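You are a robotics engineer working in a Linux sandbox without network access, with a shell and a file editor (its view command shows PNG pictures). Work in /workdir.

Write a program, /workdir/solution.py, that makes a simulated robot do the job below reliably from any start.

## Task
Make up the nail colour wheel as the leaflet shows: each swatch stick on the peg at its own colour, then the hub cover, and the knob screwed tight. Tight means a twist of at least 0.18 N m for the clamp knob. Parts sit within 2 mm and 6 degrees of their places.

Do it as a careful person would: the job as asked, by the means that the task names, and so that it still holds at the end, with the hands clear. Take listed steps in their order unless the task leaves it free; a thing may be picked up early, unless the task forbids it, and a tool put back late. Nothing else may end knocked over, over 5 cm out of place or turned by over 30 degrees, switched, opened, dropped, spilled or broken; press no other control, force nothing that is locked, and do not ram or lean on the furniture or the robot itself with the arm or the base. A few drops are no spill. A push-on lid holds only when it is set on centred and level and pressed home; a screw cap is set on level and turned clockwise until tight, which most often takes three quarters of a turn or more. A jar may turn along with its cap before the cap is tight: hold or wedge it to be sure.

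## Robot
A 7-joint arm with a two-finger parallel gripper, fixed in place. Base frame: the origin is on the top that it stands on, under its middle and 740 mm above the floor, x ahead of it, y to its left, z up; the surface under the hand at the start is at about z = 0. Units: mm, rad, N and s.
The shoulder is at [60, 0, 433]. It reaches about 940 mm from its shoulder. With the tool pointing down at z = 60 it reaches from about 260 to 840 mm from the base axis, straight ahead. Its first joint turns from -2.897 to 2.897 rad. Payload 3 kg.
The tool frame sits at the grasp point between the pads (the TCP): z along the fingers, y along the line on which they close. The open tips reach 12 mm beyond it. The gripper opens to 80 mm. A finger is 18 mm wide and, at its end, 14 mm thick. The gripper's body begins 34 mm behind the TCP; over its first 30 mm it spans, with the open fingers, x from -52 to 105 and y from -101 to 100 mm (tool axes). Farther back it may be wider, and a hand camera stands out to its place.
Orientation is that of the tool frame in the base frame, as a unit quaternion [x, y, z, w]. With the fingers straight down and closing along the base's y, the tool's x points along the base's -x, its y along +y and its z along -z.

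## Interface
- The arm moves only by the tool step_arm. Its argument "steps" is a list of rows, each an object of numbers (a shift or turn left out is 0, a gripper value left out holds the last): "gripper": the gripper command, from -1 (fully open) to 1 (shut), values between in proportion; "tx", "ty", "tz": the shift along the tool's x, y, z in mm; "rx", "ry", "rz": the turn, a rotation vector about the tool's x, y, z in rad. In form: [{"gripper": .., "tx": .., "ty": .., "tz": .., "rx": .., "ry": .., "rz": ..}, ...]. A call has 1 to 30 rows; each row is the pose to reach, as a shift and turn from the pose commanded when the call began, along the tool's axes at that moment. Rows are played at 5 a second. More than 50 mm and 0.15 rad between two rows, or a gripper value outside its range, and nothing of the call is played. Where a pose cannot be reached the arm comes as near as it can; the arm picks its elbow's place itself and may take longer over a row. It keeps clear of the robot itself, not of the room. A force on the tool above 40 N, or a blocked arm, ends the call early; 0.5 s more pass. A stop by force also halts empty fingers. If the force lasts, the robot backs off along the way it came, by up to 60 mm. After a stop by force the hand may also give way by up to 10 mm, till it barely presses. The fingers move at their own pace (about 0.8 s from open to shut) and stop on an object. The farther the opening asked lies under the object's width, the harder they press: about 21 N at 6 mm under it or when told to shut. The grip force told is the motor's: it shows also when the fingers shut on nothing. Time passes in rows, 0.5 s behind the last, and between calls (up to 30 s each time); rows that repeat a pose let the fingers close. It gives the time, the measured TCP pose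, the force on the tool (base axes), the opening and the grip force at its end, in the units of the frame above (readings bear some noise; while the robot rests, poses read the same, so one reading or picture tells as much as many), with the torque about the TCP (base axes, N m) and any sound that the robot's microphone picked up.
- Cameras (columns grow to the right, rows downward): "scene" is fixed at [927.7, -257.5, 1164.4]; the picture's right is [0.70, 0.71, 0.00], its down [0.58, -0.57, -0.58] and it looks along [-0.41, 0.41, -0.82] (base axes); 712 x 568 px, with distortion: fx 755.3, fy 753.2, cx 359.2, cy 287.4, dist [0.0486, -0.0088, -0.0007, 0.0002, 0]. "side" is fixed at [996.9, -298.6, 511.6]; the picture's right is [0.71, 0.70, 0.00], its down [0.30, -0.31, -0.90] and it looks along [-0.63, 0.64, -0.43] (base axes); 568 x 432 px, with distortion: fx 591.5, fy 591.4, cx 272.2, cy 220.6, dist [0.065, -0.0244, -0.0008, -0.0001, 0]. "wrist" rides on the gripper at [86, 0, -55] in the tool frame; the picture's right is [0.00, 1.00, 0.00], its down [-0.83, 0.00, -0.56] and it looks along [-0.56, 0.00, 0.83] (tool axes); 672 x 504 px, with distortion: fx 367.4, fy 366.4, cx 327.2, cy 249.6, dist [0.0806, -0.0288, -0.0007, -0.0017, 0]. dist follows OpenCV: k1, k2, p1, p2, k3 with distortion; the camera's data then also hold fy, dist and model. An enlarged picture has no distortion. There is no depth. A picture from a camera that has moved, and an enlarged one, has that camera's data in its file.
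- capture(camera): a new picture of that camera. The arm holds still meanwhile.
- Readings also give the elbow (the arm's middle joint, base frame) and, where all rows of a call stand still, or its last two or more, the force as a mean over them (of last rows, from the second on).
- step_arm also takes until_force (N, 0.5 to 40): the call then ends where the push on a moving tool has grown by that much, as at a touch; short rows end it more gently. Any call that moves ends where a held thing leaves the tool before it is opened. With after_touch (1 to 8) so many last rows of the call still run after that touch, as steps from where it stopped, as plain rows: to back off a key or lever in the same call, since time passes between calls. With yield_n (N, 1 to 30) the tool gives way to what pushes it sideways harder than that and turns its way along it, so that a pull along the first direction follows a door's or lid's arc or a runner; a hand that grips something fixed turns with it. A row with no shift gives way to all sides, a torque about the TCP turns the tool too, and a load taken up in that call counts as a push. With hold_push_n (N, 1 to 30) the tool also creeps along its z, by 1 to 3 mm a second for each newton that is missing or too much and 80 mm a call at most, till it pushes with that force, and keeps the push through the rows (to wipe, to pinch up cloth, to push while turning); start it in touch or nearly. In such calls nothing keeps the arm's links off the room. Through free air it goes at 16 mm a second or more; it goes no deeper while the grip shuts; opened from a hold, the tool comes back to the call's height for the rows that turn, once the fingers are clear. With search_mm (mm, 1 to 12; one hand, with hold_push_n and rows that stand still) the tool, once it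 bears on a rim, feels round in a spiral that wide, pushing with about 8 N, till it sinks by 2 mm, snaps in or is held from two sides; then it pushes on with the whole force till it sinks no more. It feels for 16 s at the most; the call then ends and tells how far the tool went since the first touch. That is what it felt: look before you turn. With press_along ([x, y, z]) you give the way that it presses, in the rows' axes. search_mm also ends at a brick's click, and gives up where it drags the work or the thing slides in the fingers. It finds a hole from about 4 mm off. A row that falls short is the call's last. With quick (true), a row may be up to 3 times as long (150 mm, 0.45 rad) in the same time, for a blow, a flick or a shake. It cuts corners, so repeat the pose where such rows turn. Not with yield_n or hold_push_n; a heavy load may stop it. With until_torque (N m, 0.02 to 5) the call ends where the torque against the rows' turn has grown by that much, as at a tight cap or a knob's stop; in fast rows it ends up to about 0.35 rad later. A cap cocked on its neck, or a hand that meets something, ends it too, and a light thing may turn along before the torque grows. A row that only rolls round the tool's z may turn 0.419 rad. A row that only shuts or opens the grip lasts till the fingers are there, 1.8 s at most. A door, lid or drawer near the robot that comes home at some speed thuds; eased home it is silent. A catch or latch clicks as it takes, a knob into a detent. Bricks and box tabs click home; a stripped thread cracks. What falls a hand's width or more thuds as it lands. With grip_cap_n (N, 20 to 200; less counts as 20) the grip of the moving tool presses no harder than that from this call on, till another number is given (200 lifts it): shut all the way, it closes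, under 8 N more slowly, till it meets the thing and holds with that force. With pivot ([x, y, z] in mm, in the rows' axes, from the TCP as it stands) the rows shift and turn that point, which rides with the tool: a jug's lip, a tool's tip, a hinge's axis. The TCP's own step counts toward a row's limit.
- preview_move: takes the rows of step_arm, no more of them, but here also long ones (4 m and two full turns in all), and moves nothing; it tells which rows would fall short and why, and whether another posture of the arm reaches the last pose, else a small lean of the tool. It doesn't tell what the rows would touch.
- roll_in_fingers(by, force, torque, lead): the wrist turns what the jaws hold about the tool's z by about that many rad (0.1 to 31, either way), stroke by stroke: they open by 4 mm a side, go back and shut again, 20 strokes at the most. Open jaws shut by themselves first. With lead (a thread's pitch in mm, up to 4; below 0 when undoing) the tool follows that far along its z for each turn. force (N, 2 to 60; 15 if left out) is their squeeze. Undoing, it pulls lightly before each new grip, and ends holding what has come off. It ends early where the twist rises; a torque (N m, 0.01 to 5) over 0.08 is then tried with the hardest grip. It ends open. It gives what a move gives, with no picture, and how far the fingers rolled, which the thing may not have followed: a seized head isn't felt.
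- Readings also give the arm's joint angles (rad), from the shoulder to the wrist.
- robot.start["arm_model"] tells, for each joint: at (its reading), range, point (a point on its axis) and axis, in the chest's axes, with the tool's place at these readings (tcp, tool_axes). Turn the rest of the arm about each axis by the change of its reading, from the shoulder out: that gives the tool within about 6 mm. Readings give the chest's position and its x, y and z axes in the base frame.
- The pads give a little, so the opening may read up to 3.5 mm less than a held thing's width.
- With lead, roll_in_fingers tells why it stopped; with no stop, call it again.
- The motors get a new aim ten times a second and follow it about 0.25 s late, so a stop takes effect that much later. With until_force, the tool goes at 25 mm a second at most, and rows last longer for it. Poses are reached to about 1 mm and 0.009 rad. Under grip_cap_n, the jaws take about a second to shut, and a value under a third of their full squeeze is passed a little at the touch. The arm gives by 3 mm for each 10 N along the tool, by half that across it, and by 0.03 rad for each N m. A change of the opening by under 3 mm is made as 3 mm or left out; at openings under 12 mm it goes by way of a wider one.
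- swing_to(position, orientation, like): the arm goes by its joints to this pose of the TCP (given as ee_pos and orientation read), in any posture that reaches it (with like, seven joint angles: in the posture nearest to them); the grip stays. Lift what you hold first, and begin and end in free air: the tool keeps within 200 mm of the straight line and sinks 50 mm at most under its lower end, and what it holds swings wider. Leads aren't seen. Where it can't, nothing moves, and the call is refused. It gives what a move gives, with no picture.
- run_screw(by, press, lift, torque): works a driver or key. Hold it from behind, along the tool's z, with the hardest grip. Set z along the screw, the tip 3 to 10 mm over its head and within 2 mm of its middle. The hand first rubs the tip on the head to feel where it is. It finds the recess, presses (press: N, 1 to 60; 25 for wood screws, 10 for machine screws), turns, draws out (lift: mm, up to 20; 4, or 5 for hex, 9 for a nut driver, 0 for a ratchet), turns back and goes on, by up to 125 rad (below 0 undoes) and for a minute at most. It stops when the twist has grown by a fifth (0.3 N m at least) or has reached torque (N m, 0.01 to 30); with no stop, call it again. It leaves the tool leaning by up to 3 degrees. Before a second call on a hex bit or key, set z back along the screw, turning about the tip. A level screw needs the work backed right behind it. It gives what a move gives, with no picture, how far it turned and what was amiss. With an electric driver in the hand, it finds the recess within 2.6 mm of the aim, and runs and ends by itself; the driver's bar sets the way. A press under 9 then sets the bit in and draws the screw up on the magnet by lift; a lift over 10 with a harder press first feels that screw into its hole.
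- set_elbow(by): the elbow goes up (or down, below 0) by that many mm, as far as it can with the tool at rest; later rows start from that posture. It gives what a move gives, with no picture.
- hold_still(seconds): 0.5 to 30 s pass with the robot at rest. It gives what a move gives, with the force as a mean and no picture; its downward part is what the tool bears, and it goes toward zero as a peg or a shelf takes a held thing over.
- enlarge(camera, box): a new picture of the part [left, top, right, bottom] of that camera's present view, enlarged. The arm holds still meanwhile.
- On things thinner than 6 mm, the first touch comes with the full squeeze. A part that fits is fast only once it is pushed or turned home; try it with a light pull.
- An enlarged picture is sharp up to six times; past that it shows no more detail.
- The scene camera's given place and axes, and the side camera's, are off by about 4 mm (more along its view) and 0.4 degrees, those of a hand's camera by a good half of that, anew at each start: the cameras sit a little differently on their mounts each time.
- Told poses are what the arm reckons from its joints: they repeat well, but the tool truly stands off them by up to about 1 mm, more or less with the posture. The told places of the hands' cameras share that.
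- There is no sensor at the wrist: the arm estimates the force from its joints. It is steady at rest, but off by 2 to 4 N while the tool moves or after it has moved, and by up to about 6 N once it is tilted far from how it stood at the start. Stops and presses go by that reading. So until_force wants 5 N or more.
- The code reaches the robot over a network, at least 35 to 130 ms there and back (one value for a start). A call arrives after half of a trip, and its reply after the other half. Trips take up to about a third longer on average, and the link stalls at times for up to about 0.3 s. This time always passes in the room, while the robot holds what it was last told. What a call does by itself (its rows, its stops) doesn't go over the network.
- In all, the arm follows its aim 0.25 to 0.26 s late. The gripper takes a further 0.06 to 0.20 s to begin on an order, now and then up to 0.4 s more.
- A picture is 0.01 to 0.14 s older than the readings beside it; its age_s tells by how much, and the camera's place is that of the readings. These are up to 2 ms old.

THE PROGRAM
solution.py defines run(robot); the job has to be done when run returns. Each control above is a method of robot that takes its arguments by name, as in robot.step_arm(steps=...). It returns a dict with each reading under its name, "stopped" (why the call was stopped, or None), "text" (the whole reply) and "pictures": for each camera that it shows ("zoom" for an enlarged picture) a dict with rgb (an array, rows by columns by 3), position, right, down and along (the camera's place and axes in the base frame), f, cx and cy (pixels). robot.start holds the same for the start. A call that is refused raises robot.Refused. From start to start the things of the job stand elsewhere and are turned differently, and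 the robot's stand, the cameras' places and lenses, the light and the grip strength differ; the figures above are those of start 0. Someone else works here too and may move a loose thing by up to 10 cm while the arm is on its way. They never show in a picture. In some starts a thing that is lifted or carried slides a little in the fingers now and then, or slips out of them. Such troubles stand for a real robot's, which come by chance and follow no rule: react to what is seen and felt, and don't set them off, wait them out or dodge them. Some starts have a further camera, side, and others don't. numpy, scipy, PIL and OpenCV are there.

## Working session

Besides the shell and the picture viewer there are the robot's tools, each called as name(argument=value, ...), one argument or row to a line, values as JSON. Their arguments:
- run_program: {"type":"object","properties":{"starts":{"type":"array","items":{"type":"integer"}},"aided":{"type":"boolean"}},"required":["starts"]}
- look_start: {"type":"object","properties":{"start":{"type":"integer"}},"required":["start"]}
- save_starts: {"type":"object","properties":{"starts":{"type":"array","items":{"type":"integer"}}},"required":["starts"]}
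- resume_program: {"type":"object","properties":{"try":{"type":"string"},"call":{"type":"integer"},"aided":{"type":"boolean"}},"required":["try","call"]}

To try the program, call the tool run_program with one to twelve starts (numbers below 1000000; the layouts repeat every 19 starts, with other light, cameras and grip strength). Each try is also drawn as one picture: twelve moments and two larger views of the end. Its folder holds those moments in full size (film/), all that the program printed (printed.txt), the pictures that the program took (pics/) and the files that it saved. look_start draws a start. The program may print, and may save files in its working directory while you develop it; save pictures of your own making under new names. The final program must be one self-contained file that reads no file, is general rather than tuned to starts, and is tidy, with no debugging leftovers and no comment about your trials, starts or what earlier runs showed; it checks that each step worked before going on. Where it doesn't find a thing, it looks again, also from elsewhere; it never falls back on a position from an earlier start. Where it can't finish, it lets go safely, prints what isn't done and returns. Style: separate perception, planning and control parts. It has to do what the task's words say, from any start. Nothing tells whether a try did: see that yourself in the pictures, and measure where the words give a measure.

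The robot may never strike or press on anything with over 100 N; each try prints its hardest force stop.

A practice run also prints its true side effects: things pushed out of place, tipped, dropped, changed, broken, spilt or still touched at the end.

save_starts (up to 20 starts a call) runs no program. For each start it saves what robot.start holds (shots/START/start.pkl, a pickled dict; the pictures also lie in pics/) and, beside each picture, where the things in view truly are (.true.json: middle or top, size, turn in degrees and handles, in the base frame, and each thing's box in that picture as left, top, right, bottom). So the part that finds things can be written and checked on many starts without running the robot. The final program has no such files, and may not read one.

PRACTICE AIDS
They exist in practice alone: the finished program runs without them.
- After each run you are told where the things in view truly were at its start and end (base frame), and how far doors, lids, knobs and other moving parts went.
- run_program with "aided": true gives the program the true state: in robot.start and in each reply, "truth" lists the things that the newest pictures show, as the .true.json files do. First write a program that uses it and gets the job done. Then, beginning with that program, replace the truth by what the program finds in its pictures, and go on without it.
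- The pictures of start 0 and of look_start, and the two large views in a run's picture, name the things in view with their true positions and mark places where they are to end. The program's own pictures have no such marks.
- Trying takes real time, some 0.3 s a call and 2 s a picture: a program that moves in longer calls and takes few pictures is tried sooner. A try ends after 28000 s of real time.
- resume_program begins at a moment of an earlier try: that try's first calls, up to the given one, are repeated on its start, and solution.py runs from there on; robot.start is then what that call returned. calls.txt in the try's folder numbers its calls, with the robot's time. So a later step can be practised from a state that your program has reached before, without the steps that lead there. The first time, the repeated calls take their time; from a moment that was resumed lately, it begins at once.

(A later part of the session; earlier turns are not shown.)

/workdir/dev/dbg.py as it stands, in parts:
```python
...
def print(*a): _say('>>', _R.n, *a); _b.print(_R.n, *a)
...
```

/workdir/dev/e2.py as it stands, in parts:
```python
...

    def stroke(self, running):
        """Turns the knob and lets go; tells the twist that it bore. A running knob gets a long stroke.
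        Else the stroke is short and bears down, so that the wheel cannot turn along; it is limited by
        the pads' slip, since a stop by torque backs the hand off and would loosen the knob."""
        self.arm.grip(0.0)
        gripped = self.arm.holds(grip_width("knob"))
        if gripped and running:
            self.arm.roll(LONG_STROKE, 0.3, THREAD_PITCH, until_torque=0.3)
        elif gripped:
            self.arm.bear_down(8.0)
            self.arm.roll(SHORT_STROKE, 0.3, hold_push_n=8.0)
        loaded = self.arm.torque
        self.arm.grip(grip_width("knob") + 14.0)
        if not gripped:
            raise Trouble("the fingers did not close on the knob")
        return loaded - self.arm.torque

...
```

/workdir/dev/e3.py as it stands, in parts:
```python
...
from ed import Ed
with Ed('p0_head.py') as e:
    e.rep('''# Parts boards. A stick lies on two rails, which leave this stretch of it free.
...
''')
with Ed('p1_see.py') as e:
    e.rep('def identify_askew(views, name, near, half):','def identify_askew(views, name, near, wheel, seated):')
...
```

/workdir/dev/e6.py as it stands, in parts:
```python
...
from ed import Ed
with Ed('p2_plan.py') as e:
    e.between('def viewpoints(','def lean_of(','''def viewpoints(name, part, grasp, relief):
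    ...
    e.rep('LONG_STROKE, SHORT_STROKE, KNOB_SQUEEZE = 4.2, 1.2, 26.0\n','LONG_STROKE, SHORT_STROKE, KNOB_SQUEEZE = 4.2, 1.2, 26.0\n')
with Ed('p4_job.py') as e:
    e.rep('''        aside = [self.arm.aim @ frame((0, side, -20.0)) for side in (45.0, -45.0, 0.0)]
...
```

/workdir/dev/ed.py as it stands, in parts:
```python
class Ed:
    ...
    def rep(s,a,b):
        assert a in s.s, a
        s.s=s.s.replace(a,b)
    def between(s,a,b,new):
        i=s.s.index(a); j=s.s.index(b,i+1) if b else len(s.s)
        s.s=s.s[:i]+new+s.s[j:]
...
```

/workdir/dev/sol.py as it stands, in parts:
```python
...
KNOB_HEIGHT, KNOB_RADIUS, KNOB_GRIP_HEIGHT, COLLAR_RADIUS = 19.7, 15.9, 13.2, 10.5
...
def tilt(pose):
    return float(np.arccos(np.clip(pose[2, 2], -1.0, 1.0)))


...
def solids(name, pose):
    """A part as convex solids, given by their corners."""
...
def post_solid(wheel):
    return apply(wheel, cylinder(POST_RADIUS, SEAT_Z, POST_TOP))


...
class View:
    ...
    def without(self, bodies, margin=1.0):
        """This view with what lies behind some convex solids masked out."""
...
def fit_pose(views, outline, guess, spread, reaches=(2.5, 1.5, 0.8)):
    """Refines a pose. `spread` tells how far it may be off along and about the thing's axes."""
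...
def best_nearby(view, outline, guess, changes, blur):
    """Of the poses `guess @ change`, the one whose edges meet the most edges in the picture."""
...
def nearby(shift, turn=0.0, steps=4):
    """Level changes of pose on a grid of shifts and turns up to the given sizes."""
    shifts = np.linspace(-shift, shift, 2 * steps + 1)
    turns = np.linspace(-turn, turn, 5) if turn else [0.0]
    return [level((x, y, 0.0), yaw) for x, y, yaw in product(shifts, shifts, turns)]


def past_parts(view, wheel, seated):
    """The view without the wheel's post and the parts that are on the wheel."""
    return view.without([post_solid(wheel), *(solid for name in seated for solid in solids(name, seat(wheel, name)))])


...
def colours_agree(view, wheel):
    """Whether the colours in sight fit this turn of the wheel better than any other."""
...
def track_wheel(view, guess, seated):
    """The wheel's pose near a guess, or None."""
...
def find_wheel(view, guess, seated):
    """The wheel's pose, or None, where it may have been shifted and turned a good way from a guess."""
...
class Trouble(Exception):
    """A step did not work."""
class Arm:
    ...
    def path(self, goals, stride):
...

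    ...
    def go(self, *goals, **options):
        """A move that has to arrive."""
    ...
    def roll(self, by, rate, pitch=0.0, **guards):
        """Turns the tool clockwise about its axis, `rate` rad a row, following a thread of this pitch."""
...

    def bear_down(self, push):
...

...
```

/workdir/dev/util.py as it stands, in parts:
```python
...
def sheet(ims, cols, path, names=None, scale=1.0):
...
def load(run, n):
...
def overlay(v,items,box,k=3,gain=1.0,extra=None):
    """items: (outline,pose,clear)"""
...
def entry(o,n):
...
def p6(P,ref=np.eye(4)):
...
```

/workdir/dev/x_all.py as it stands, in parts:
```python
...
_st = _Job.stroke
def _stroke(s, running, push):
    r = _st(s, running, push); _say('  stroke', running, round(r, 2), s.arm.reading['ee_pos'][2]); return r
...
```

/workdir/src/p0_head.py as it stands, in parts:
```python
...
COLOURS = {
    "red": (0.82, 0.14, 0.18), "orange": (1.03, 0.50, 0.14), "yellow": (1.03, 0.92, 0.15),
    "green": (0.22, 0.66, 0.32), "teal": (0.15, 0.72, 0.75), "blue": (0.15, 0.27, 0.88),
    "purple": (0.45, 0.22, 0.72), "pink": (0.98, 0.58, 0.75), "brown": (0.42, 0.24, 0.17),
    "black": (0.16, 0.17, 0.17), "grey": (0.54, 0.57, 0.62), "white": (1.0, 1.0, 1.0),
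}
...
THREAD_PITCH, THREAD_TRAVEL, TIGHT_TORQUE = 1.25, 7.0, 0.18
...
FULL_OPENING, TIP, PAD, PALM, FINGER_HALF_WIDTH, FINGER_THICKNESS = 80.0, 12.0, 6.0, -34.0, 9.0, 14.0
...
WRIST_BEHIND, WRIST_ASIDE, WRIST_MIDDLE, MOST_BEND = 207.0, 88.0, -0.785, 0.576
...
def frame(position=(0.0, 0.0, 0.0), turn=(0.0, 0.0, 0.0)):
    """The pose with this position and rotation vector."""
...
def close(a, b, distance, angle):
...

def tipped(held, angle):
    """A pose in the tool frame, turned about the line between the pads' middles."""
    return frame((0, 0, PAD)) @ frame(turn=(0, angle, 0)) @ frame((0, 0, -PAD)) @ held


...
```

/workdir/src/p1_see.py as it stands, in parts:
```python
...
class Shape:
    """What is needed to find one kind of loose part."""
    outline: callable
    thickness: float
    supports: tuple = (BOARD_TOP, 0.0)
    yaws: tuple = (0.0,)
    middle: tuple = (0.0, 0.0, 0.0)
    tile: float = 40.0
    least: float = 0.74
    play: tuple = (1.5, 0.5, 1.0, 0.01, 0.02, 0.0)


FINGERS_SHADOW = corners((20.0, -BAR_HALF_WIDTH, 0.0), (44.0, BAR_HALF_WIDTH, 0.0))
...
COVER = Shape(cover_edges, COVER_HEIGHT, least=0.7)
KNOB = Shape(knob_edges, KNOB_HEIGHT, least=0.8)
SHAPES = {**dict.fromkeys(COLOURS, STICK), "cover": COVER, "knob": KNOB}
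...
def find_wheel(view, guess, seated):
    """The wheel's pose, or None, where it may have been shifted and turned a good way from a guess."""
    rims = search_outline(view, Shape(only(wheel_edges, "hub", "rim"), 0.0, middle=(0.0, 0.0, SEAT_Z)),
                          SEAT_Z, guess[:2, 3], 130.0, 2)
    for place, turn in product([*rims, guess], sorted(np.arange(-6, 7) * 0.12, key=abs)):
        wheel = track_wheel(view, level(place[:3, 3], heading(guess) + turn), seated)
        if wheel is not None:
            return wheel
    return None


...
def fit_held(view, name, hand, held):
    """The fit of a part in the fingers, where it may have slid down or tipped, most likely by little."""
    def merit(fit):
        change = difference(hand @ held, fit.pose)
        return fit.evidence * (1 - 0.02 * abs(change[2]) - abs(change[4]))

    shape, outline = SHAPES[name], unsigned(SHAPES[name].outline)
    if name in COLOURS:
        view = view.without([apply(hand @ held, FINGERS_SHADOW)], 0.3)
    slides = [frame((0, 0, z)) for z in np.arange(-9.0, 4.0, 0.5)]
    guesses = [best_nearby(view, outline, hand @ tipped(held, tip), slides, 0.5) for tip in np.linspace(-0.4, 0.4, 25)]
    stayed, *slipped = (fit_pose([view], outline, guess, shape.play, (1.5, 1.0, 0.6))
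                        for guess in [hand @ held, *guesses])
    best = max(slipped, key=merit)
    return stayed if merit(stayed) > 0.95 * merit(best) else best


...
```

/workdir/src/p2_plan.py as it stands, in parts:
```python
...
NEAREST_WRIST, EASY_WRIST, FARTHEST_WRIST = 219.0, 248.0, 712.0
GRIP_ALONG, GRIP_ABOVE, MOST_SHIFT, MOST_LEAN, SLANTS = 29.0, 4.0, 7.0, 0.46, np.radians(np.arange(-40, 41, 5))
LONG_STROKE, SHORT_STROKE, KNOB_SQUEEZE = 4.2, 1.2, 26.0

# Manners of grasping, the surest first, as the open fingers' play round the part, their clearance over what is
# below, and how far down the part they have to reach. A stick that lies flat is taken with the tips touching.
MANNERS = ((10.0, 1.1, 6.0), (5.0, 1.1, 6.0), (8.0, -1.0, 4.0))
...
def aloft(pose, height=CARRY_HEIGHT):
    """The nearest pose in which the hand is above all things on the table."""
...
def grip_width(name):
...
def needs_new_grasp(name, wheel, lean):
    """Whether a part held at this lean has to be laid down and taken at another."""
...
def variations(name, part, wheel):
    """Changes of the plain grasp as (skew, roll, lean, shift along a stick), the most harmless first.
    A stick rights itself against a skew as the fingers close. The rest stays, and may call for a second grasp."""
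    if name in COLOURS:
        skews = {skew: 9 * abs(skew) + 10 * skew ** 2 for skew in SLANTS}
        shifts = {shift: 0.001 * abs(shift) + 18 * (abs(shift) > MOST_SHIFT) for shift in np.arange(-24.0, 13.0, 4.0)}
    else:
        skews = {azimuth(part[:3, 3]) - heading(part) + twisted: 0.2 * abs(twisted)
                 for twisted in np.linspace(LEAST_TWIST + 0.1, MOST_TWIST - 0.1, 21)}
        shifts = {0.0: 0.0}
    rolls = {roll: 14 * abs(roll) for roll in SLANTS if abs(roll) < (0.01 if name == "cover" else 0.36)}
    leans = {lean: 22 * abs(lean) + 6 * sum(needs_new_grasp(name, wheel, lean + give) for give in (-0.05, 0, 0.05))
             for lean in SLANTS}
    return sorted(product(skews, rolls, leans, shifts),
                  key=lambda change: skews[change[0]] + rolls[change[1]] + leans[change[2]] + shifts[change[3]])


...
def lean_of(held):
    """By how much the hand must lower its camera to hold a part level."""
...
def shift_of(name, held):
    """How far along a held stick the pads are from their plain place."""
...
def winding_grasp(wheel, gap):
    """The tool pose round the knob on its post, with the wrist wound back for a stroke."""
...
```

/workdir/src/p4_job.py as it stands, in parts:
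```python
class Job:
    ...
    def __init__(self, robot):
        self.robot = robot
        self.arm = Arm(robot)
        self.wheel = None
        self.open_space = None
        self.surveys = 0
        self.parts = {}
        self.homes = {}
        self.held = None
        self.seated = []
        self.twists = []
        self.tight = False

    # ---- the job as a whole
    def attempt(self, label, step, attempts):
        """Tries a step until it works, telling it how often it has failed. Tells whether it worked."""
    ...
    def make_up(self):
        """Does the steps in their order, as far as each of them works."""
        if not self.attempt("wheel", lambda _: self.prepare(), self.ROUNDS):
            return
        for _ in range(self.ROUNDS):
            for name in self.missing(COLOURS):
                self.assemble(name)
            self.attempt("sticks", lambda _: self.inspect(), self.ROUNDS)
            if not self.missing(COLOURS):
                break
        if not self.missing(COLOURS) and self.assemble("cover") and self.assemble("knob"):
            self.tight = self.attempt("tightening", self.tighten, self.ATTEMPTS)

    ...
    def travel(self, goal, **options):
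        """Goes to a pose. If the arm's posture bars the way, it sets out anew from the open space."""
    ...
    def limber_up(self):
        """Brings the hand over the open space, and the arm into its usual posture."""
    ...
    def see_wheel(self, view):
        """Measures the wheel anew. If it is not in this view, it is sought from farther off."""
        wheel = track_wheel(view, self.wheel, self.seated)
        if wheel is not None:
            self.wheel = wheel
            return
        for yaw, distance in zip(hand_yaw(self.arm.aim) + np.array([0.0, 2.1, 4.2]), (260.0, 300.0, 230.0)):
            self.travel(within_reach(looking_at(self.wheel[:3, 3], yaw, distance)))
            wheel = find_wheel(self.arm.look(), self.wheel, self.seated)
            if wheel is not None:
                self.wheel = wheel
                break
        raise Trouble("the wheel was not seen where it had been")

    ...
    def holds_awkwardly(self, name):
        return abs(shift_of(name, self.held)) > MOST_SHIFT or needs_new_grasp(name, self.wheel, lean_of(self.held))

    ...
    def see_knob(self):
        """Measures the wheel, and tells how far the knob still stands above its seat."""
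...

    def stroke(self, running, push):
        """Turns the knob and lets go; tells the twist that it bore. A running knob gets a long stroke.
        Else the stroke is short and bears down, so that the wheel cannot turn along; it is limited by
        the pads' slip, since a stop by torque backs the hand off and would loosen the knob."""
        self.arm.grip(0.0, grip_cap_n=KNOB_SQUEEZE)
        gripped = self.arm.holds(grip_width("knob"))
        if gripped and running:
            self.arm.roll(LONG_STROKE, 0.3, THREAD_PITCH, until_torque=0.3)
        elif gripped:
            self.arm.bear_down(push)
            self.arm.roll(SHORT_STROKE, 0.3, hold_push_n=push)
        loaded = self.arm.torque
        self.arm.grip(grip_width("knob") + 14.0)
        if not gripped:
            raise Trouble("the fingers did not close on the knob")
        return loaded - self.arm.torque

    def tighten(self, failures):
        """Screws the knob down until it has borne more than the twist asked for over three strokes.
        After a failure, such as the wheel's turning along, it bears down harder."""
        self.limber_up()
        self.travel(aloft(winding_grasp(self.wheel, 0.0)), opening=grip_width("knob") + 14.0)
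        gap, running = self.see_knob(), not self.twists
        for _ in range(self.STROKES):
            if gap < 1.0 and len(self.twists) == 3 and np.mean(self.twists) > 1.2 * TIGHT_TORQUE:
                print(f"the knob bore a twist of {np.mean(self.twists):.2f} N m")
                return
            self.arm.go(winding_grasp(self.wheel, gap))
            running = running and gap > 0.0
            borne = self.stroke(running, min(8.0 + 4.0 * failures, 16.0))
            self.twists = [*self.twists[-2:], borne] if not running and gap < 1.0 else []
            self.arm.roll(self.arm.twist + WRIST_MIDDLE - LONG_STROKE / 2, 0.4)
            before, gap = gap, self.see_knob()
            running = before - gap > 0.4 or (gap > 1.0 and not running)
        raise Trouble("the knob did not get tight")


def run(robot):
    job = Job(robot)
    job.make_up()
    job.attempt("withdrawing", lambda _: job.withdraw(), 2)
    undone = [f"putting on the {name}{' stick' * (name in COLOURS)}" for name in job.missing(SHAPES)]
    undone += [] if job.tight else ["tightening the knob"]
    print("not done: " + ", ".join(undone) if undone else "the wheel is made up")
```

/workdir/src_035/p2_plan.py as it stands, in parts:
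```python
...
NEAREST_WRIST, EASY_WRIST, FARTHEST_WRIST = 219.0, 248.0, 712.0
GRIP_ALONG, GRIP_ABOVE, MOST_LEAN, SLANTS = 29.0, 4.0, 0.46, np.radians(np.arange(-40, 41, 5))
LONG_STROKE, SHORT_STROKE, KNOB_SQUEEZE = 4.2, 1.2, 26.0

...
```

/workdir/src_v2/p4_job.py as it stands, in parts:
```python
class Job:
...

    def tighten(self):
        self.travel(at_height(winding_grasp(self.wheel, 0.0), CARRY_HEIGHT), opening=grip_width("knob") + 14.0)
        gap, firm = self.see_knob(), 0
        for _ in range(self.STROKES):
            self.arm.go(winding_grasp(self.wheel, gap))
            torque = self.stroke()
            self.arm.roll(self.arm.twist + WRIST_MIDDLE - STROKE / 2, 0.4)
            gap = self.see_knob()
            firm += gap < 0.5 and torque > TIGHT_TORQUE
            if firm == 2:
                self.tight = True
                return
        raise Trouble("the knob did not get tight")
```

```bash
cd /workdir/dev && cat > /tmp/a.py <<'E'
import sys; sys.path.insert(0,'/workdir/dev')
from util import *; import sol; from sol import *
o=pickle.load(open('/workdir/runs/041_start62/out.pkl','rb'))
v,H,l=entry(o,254)
true=[x for x in o['log'] if x['n']>256][0]['wheel']
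view=v.without(solids('pink',l['parts']['pink'])); guess=l['wheel']; seated=l['seated']
print(p6(true,guess))
for shift in (0.0, 5.0, 14.0):
    pose = best_nearby(past_parts(view, guess, seated), wheel_edges, guess, nearby(shift, shift / 150, 6 if shift else 0), shift / 7)
    fit = fit_pose([past_parts(view, pose, seated)], wheel_edges, pose,(2.0, 2.0, 0.5, 0.002, 0.002, 0.02), (2.0, 1.2, 0.7))
    print(shift,p6(pose,guess),p6(fit.pose,guess),fit.support,colours_agree(past_parts(view, fit.pose, seated), fit.pose))
r=track_wheel(view,true,seated); print(r if r is None else p6(r,guess))
r=find_wheel(view,guess,seated); print(r if r is None else p6(r,guess))
sheet([overlay(v,[(wheel_edges,true,past_parts(view,true,seated))],(0,0,672,504),2,1.2)],1,'/tmp/s.png')
E
python3 /tmp/a.py | cut -c1-260
```

```text
[-0.34 -6.81 -0.12] [0.   0.   2.07]
0.0 [-0.  0.  0.] [ 0.  0. -0.] [-0.38  0.32 -0.73] [0.   0.02 0.08] {'divider': 0.2564102564102564, 'hub': 0.05263157894736842, 'rim': 0.25862068965517243} True
5.0 [-2.5 -5.   0. ] [ 0.  0. -0.] [-2.46 -5.62 -0.06] [ 0.03 -0.02 -0.15] {'divider': 0.3790322580645161, 'hub': 0.12727272727272726, 'rim': 0.288135593220339} True
14.0 [-0. -7.  0.] [ 0.  0. -0.] [ 0.11 -7.04  0.04] [ 0.09  0.03 -0.28] {'divider': 0.2601626016260163, 'hub': 1.0, 'rim': 0.8571428571428571} True
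[-0.09 -6.94 -0.07] [0.   0.   2.09]
[-0.09 -6.94 -0.07] [0.   0.   2.09]
```

View /tmp/s.png

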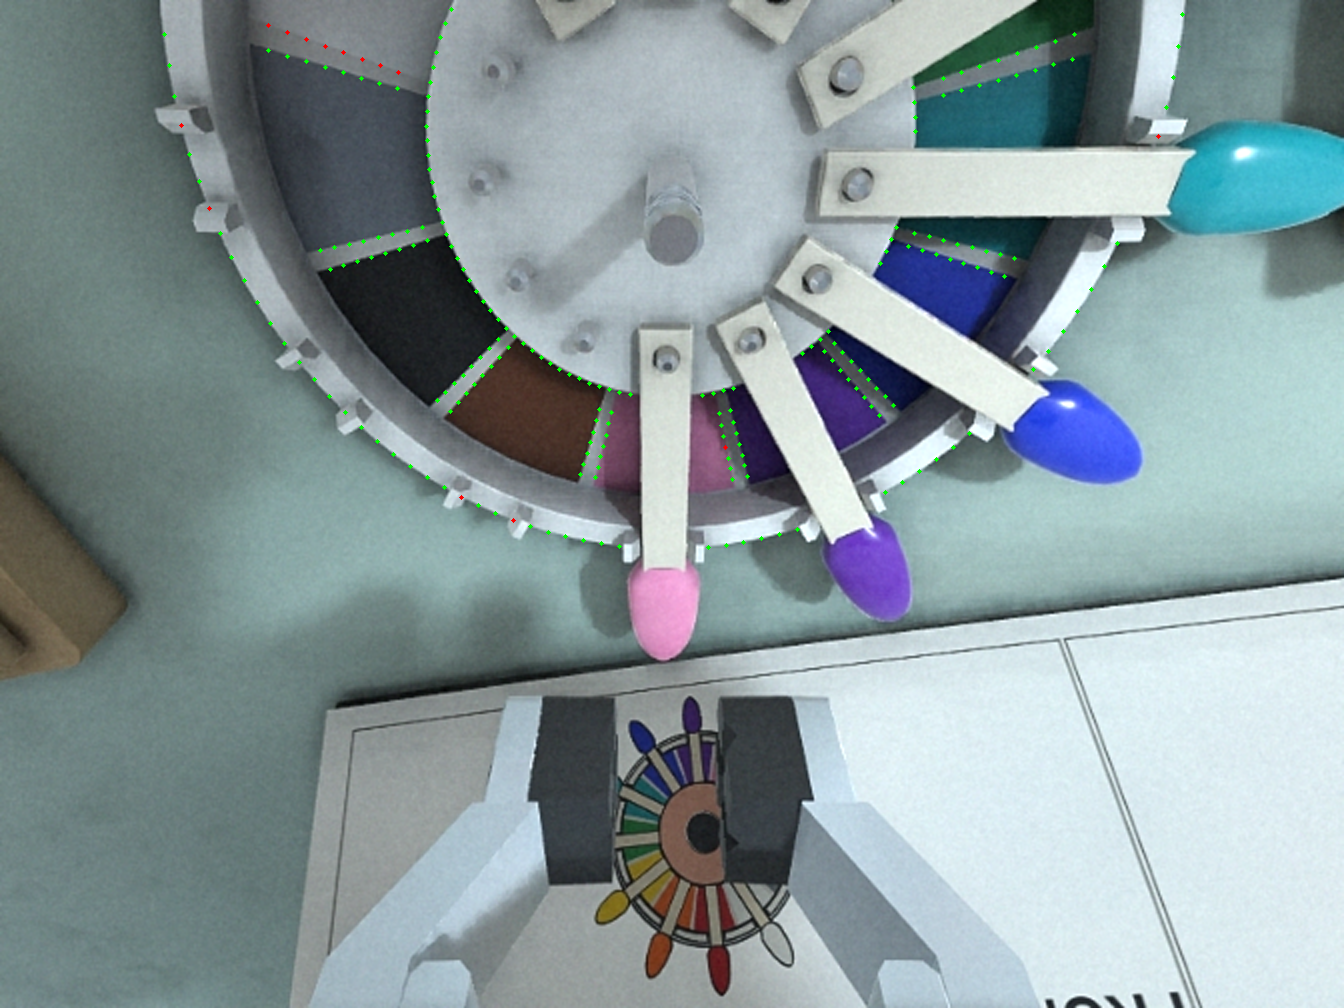

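```bash
cd /workdir && cp -r src src_041 && cat > /tmp/e.py <<'E'
import sys; sys.path.insert(0,'/workdir/dev')
from ed import Ed
with Ed('p0_head.py') as e:
    e.rep('''def tipped(held, angle):
    """A pose in the tool frame, turned about the line between the pads' middles."""
    return frame((0, 0, PAD)) @ frame(turn=(0, angle, 0)) @ frame((0, 0, -PAD)) @ held''',
'''def tipped(held, lean, roll=0.0):
    """A pose in the tool frame, turned about the line between the pads' middles, or across that line."""
    return frame((0, 0, PAD), (roll, lean, 0)) @ frame((0, 0, -PAD)) @ held''')
with Ed('p1_see.py') as e:
    e.rep('''    """The wheel's pose, or None, where it may have been shifted and turned a good way from a guess."""''',
          '''    """The wheel's pose, or None, where it may have been turned and shifted a good way from a guess."""''')
    e.rep('''    for place, turn in product([*rims, guess], sorted(np.arange(-6, 7) * 0.12, key=abs)):''',
          '''    for turn, place in product(sorted(np.arange(-26, 26) * np.pi / 26, key=abs), [*rims, guess]):''')
    e.rep('''        return fit.evidence * (1 - 0.02 * abs(change[2]) - abs(change[4]))''',
          '''        return fit.evidence * (1 - 0.02 * abs(change[2]) - 0.4 * abs(change[3]) - abs(change[4]))''')
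    e.rep('''    guesses = [best_nearby(view, outline, hand @ tipped(held, tip), slides, 0.5) for tip in np.linspace(-0.4, 0.4, 25)]''',
          '''    tips = [*product(np.linspace(-0.4, 0.4, 25), [0.0]), *product([0.0], np.linspace(-0.35, 0.35, 20 * (name == "knob")))]
    guesses = [best_nearby(view, outline, hand @ tipped(held, *tip), slides, 0.5) for tip in tips]''')
with Ed('p2_plan.py') as e:
    e.rep('''GRIP_ALONG, GRIP_ABOVE, MOST_SHIFT, MOST_LEAN, SLANTS = 29.0, 4.0, 7.0, 0.46, np.radians(np.arange(-40, 41, 5))
''','''GRIP_ALONG, GRIP_ABOVE, MOST_LEAN, SLANTS = 29.0, 4.0, 0.46, np.radians(np.arange(-40, 41, 5))
''')
    e.rep('''
# Manners of grasping''','''
# How far along a stick the pads may be from their plain place, for the fingers to fit between hub and rim.
LEAST_SHIFT, MOST_SHIFT = -6.0, 2.7

# Manners of grasping''')
    e.rep('''        shifts = {shift: 0.001 * abs(shift) + 18 * (abs(shift) > MOST_SHIFT) for shift in np.arange(-24.0, 13.0, 4.0)}''',
          '''        shifts = {shift: 0.001 * abs(shift) + 18 * (not LEAST_SHIFT < shift < MOST_SHIFT)
                  for shift in np.arange(-24.0, 13.0, 4.0)}''')
    e.rep('''    rolls = {roll: 14 * abs(roll) for roll in SLANTS if abs(roll) < (0.01 if name == "cover" else 0.36)}''',
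          '''    rolls = {roll: (14 if name in COLOURS else 30) * abs(roll) for roll in SLANTS
             if abs(roll) < (0.01 if name == "cover" else 0.36)}''')
with Ed('p4_job.py') as e:
    e.rep('''        return abs(shift_of(name, self.held)) > MOST_SHIFT or needs_new_grasp(name, self.wheel, lean_of(self.held))''',
          '''        return (not LEAST_SHIFT < shift_of(name, self.held) < MOST_SHIFT
                or needs_new_grasp(name, self.wheel, lean_of(self.held)))''')
    e.rep('''        wheel = track_wheel(view, self.wheel, self.seated)
        if wheel is not None:
            self.wheel = wheel
            return
''','''        for search in (track_wheel, find_wheel):
            wheel = search(view, self.wheel, self.seated)
            if wheel is not None:
                self.wheel = wheel
                return
''')
    e.rep('''        self.twists = []
        self.tight = False''','''        self.twists = []
        self.squeeze, self.push = KNOB_SQUEEZE, KNOB_PUSH
        self.tight = False''')
    e.rep('''self.attempt("tightening", self.tighten, self.ATTEMPTS)''','''self.attempt("tightening", lambda _: self.tighten(), self.ATTEMPTS)''')
    e.rep('''    def stroke(self, running, push):''','''    def stroke(self, running):''')
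    e.rep('''grip_cap_n=KNOB_SQUEEZE)''','''grip_cap_n=self.squeeze)''')
    e.rep('''            self.arm.bear_down(push)
            self.arm.roll(SHORT_STROKE, 0.3, hold_push_n=push)''','''            self.arm.bear_down(self.push)
            self.arm.roll(SHORT_STROKE, 0.3, hold_push_n=self.push)''')
    e.between('    def tighten(self, failures):','def run(robot):','''    def tighten(self):
        """Screws the knob down until it has borne well over the twist asked for in three strokes. If the pads
        slip short of that, they squeeze harder; if the wheel turns along, the hand bears down harder."""
        self.limber_up()
        self.travel(aloft(winding_grasp(self.wheel, 0.0)), opening=grip_width("knob") + 14.0)
        gap, running = self.see_knob(), not self.twists
        for _ in range(self.STROKES):
            if gap < 1.0 and len(self.twists) == 3:
                if np.mean(self.twists) > 1.4 * TIGHT_TORQUE:
                    print(f"the knob bore a twist of {np.mean(self.twists):.2f} N m")
                    return
                if min(self.twists) > 0.5 * TIGHT_TORQUE:
                    self.squeeze = min(self.squeeze + 4.0, 2 * KNOB_SQUEEZE)
            self.arm.go(winding_grasp(self.wheel, gap))
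            running = running and gap > 0.0
            borne = self.stroke(running)
            self.twists = [*self.twists[-2:], borne] if not running and gap < 1.0 else []
            self.arm.roll(self.arm.twist + WRIST_MIDDLE - LONG_STROKE / 2, 0.4)
            last_wheel, last_gap, gap = self.wheel, gap, self.see_knob()
            if not close(last_wheel, self.wheel, np.inf, 0.05):
                self.push = min(self.push + 4.0, 2 * KNOB_PUSH)
            running = last_gap - gap > 0.4 or (gap > 1.0 and not running)
        raise Trouble("the knob did not get tight")


''')
with Ed('p2_plan.py') as e:
    e.rep('''LONG_STROKE, SHORT_STROKE, KNOB_SQUEEZE = 4.2, 1.2, 26.0''','''LONG_STROKE, SHORT_STROKE, KNOB_SQUEEZE, KNOB_PUSH = 4.2, 1.2, 26.0, 8.0''')
E
cat dev/ed.py; python3 /tmp/e.py; sed -i 's/def _stroke(s, running, push):/def _stroke(s, running):/; s/_st(s, running, push); _say(.  stroke., running, round(r, 2), s.arm.reading\[.ee_pos.\]\[2\])/_st(s, running); _say("  stroke", running, round(r, 2), s.arm.reading["ee_pos"][2], s.squeeze, s.push)/' dev/x_all.py; dev/mk.sh dev/x_all.py; tail -12 dev/x_all.py; tail -32 src/p4_job.py
```

```text
class Ed:
    def __init__(s,p): s.p='/workdir/src/'+p; s.s=open(s.p).read()
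    def __enter__(s): return s
    def __exit__(s,t,*a):
        if t is None: open(s.p,'w').write(s.s)
    def rep(s,a,b):
        assert a in s.s, a
        s.s=s.s.replace(a,b)
    def between(s,a,b,new):
        i=s.s.index(a); j=s.s.index(b,i+1) if b else len(s.s)
        s.s=s.s[:i]+new+s.s[j:]
    def add(s,t): s.s=s.s.rstrip()+'\n\n\n'+t.strip('\n')+'\n\n\n'
def identify(v, name, last):
    r = _id(v, name, last)
    if r is not None and name in COLOURS: _say('  pickcol', _margin(v, r, name))
    return r
_st = _Job.stroke
def _stroke(s, running):
    r = _st(s, running); _say("  stroke", running, round(r, 2), s.arm.reading["ee_pos"][2], s.squeeze, s.push); return r
Job.stroke = _stroke
_run = run
def run(robot):
    try: _run(robot)
    finally: _dump()
    def tighten(self):
        """Screws the knob down until it has borne well over the twist asked for in three strokes. If the pads
        slip short of that, they squeeze harder; if the wheel turns along, the hand bears down harder."""
        self.limber_up()
        self.travel(aloft(winding_grasp(self.wheel, 0.0)), opening=grip_width("knob") + 14.0)
        gap, running = self.see_knob(), not self.twists
        for _ in range(self.STROKES):
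            if gap < 1.0 and len(self.twists) == 3:
                if np.mean(self.twists) > 1.4 * TIGHT_TORQUE:
                    print(f"the knob bore a twist of {np.mean(self.twists):.2f} N m")
                    return
                if min(self.twists) > 0.5 * TIGHT_TORQUE:
                    self.squeeze = min(self.squeeze + 4.0, 2 * KNOB_SQUEEZE)
            self.arm.go(winding_grasp(self.wheel, gap))
            running = running and gap > 0.0
            borne = self.stroke(running)
            self.twists = [*self.twists[-2:], borne] if not running and gap < 1.0 else []
            self.arm.roll(self.arm.twist + WRIST_MIDDLE - LONG_STROKE / 2, 0.4)
            last_wheel, last_gap, gap = self.wheel, gap, self.see_knob()
            if not close(last_wheel, self.wheel, np.inf, 0.05):
                self.push = min(self.push + 4.0, 2 * KNOB_PUSH)
            running = last_gap - gap > 0.4 or (gap > 1.0 and not running)
        raise Trouble("the knob did not get tight")


def run(robot):
    job = Job(robot)
    job.make_up()
    job.attempt("withdrawing", lambda _: job.withdraw(), 2)
    undone = [f"putting on the {name}{' stick' * (name in COLOURS)}" for name in job.missing(SHAPES)]
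    undone += [] if job.tight else ["tightening the knob"]
    print("not done: " + ", ".join(undone) if undone else "the wheel is made up")
```

```bash
cd /workdir && cat > /tmp/e.py <<'E'
import sys; sys.path.insert(0,'/workdir/dev')
from ed import Ed
with Ed('p1_see.py') as e:
    e.rep('''    tips = [*product(np.linspace(-0.4, 0.4, 25), [0.0]), *product([0.0], np.linspace(-0.35, 0.35, 20 * (name == "knob")))]
''','''    tips = [(lean, 0.0) for lean in np.linspace(-0.4, 0.4, 25)] + [(0.0, roll) for roll in shape.rolls]
''')
    e.rep('''    play: tuple = (1.5, 0.5, 1.0, 0.01, 0.02, 0.0)
''','''    play: tuple = (1.5, 0.5, 1.0, 0.01, 0.02, 0.0)
    rolls: tuple = ()
''')
    e.rep('''    """What is needed to find one kind of loose part."""''','''    """What is needed to find one kind of part. `play` and `rolls` tell how it may lie between the pads."""''')
    e.rep('''KNOB = Shape(knob_edges, KNOB_HEIGHT, least=0.8)''','''KNOB = Shape(knob_edges, KNOB_HEIGHT, least=0.8, rolls=tuple(np.linspace(-0.35, 0.35, 20)))''')
E
python3 /tmp/e.py; dev/mk.sh dev/x_all.py; cat > /tmp/a.py <<'E'
import sys,glob; sys.path.insert(0,'/workdir/dev')
import os; os.environ['OMP_NUM_THREADS']='1'; os.environ['OPENBLAS_NUM_THREADS']='1'
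from util import *; import sol
from multiprocessing import Pool
def one(d):
    out=[]
    try: o=pickle.load(open(d+'/out.pkl','rb'))
    except Exception: return out
    for l in o['log']:
        if l['held'] is not None and len(l['seated'])==13:
            v,H,l=entry(o,l['n']); vv=v.without([sol.post_solid(l['wheel'])])
            f=sol.fit_held(vv,'knob',H,l['held'])
            t=[t for t in l['truth'] or [] if 'knob' in t['name']]
            out.append(f"{d[-11:]} {l['n']} {p6(f.pose,H@l['held'])} q={f.quality:.2f} tilt {np.degrees(sol.tilt(f.pose)):.0f} true {t and t[0]['tilt']}")
    return out
with Pool(8) as p:
    for r in p.map(one,sorted(glob.glob('/workdir/runs/041_*')+glob.glob('/workdir/runs/035_*')+glob.glob('/workdir/runs/033_*'))):
        for x in r:
            import re
            a=re.findall(r'\[([^\]]*)\]',x)[1].split()
            if max(abs(float(b)) for b in a)>1.5 or float(x.split('q=')[1][:4])<0.8 or x.split()[-1] not in ('[]','0','1'): print(x)
E
nproc; time python3 /tmp/a.py
```

```text
2
033_start26 412 [-0.39 -0.5   0.42] [ 3.29  0.02 -0.05] q=0.91 tilt 3 true 1
033_start32 392 [-0.63 -0.45  0.71] [ 3.08 -0.47 -0.02] q=1.00 tilt 3 true 0
033_start37 389 [ 0.43 -0.27  1.67] [ 3.21 -1.23 -0.03] q=1.00 tilt 3 true 3
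033_start37 391 [ 0.45 -0.14 -0.33] [ 3.38 -0.59 -0.05] q=0.91 tilt 3 true 3
033_start39 434 [ 0.76 -0.   -0.82] [-0.37 -4.61 -0.02] q=1.00 tilt 5 true 4
033_start39 436 [0.04 0.2  0.  ] [-0.35  0.02 -0.  ] q=0.91 tilt 1 true 4
033_start43 385 [-0.55  0.78  0.27] [-13.91  -0.48   0.04] q=1.00 tilt 14 true 15
033_start43 387 [-0.08  0.63  0.35] [-14.09  -0.12   0.01] q=0.92 tilt 14 true 15
035_start54 388 [-0.62  0.11  1.15] [ 0.31 -0.66 -0.  ] q=0.86 tilt 1 true 2
035_start54 390 [-0.01 -0.19 -0.19] [ 3.17 -0.12 -0.03] q=0.94 tilt 3 true 2
041_start60 418 [ 0.31  0.38 -0.27] [-2.79 -0.55  0.04] q=0.94 tilt 3 true 1
041_start62 443 [ 0.99 -1.79 -0.69] [15.56 -0.37 -0.01] q=0.94 tilt 16 true 16
041_start62 445 [ 0.95 -1.97 -0.19] [13.81 -0.08  0.02] q=0.92 tilt 14 true 16
041_start62 447 [ 1.5  -1.04 -2.11] [13.73  1.22 -0.87] q=1.00 tilt 14 true 16
041_start62 457 [ 1.13 -0.83 -2.54] [13.76  1.34 -0.86] q=0.97 tilt 14 true 16
041_start62 459 [ 1.72 -0.73 -1.46] [11.86  1.35 -0.81] q=0.87 tilt 12 true 16
041_start66 410 [ 0.06  0.15 -0.88] [-0.03 -5.11 -0.01] q=0.92 tilt 5 true 0
real	0m25.404s
user	0m42.343s
sys	0m6.391s
```

```bash
cd /workdir && sed -i 's/rolls=tuple(np.linspace(-0.35, 0.35, 20)))/rolls=(*np.arange(-0.36, -0.08, 0.03), *np.arange(0.09, 0.37, 0.03)))/' src/p1_see.py && grep -n "^KNOB = " src/p1_see.py | awk '{print length($0), $0}' && dev/mk.sh dev/x_all.py && python3 /tmp/a.py && timeout 500 python3 dev/t_room.py | tail -22 | cut -c1-200
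```

```text
122 466:KNOB = Shape(knob_edges, KNOB_HEIGHT, least=0.8, rolls=(*np.arange(-0.36, -0.08, 0.03), *np.arange(0.09, 0.37, 0.03)))
033_start37 389 [ 0.39 -0.49  1.74] [ 4.97 -0.91 -0.04] q=0.94 tilt 5 true 3
033_start37 391 [ 0.53 -0.44 -0.45] [ 5.   -0.79 -0.09] q=0.94 tilt 5 true 3
033_start39 434 [ 0.76 -0.   -0.82] [-0.37 -4.61 -0.02] q=1.00 tilt 5 true 4
033_start39 436 [0.04 0.2  0.  ] [-0.35  0.02 -0.  ] q=0.91 tilt 1 true 4
033_start43 385 [-0.55  0.79  0.27] [-13.93  -0.48   0.04] q=1.00 tilt 14 true 15
033_start43 387 [-0.07  0.63  0.36] [-14.12  -0.12   0.01] q=0.92 tilt 14 true 15
035_start54 388 [-0.62  0.11  1.15] [ 0.31 -0.66 -0.  ] q=0.86 tilt 1 true 2
035_start54 390 [ 0.1  -0.53 -0.36] [ 4.81 -0.54 -0.06] q=0.91 tilt 5 true 2
041_start60 418 [ 0.67 -0.02 -0.85] [-0.08 -2.    0.01] q=0.97 tilt 2 true 1
041_start62 443 [ 1.04 -1.75 -0.74] [15.3  -0.37 -0.01] q=0.94 tilt 16 true 16
041_start62 445 [ 0.93 -2.11 -0.22] [15.25 -0.19  0.01] q=0.94 tilt 15 true 16
041_start62 447 [ 1.51 -1.04 -2.11] [13.75  1.23 -0.87] q=1.00 tilt 14 true 16
041_start62 457 [ 1.12 -0.83 -2.54] [13.79  1.35 -0.86] q=0.97 tilt 14 true 16
041_start62 459 [ 1.79 -0.58 -1.59] [12.26  1.16 -0.86] q=0.88 tilt 12 true 16
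041_start66 410 [ 0.06  0.15 -0.88] [-0.03 -5.11 -0.01] q=0.92 tilt 5 true 0
0 cover s-1 r-0 l-15 a0 z42.3 o38 0.0s 
1 blue s30 r-10 l0 a0 z40.2 o34 0.2s  | pink s25 r-15 l-25 a0 z42.9 o31 1.7s  REGRASP | brown s0 r0 l5 a-0 z39.0 o20 0.0s  | white s10 r-0 l0 a0 z39.0 o23 0.0s 
2 red s5 r-0 l0 a-4 z39.0 o22 0.0s  | green s0 r0 l0 a-4 z39.0 o20 0.0s  | cover s-1 r-0 l-15 a0 z42.3 o38 0.0s 
3 cover s44 r-0 l-0 a0 z40.5 o38 0.0s 
4 green s0 r0 l0 a-4 z39.0 o20 0.0s  | cover s150 r0 l-0 a0 z40.5 o38 0.0s 
5 cover s-1 r-0 l-15 a0 z42.3 o38 0.0s  | knob s-1 r-0 l15 a0 z37.0 o42 0.1s 
6 red s10 r-0 l5 a-4 z39.0 o23 0.0s  | green s0 r0 l15 a-4 z38.8 o20 0.1s  | cover s165 r0 l-0 a0 z40.5 o38 0.0s 
7 cover s165 r0 l-0 a0 z40.5 o38 0.0s 
8 cover s150 r0 l10 a0 z41.8 o38 0.0s 
9 red s15 r-0 l0 a0 z39.0 o25 0.0s  | green s5 r-0 l15 a-4 z38.8 o22 0.1s  | cover s-16 r-0 l-15 a0 z42.3 o38 0.0s 
10 cover s135 r0 l-0 a0 z40.5 o38 0.0s  | knob s-1 r-0 l5 a0 z37.2 o42 0.0s 
11 cover s-1 r-0 l-15 a0 z42.3 o38 0.0s view[100. 288. 127.]y-29
12 cover s150 r0 l5 a0 z41.1 o38 0.0s 
13 cover s150 r0 l-0 a0 z40.5 o38 0.0s 
14 cover s-1 r-0 l-15 a0 z42.3 o38 0.0s view[119. 284. 127.]y-29
15 cover s-1 r-0 l-15 a0 z42.3 o38 0.0s  | knob s-1 r-0 l5 a0 z37.2 o42 0.0s 
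16 cover s-1 r-0 l-15 a0 z42.3 o38 0.0s  | knob s-1 r-0 l5 a0 z37.2 o42 0.0s 
17 green s0 r0 l0 a-4 z39.0 o20 0.0s  | cover s-1 r-0 l-15 a0 z42.3 o38 0.0s 
18 cover s29 r-0 l-0 a0 z40.5 o38 0.0s  | knob s-1 r-0 l5 a0 z37.2 o42 0.0s 
cover s14 r-0 l-20 a0 z42.8 o38 0.0s view[144. 280. 127.]y-74
red s0 r0 l0 a0 z11.0 o18 10.0s 
red s0 r0 l-30 a-0 z34.2 o20 1.6s  REGRASP
```

```bash
cd /workdir && cat > /tmp/e.py <<'E'
import sys; sys.path.insert(0,'/workdir/dev')
from ed import Ed
with Ed('p1_see.py') as e:
    e.rep('''rolls=(*np.arange(-0.36, -0.08, 0.03), *np.arange(0.09, 0.37, 0.03)))''','''rolls=tuple(np.outer((-1, 1), np.linspace(0.09, 0.36, 10)).flat))''')
E
python3 /tmp/e.py; dev/mk.sh dev/x_all.py; awk 'length>120{print FILENAME": "FNR}' src/*.py; python3 -m pyflakes dev/sol.py 2>&1 | head
```

```text
src/p4_job.py: 222
python3.13: No module named pyflakes
```

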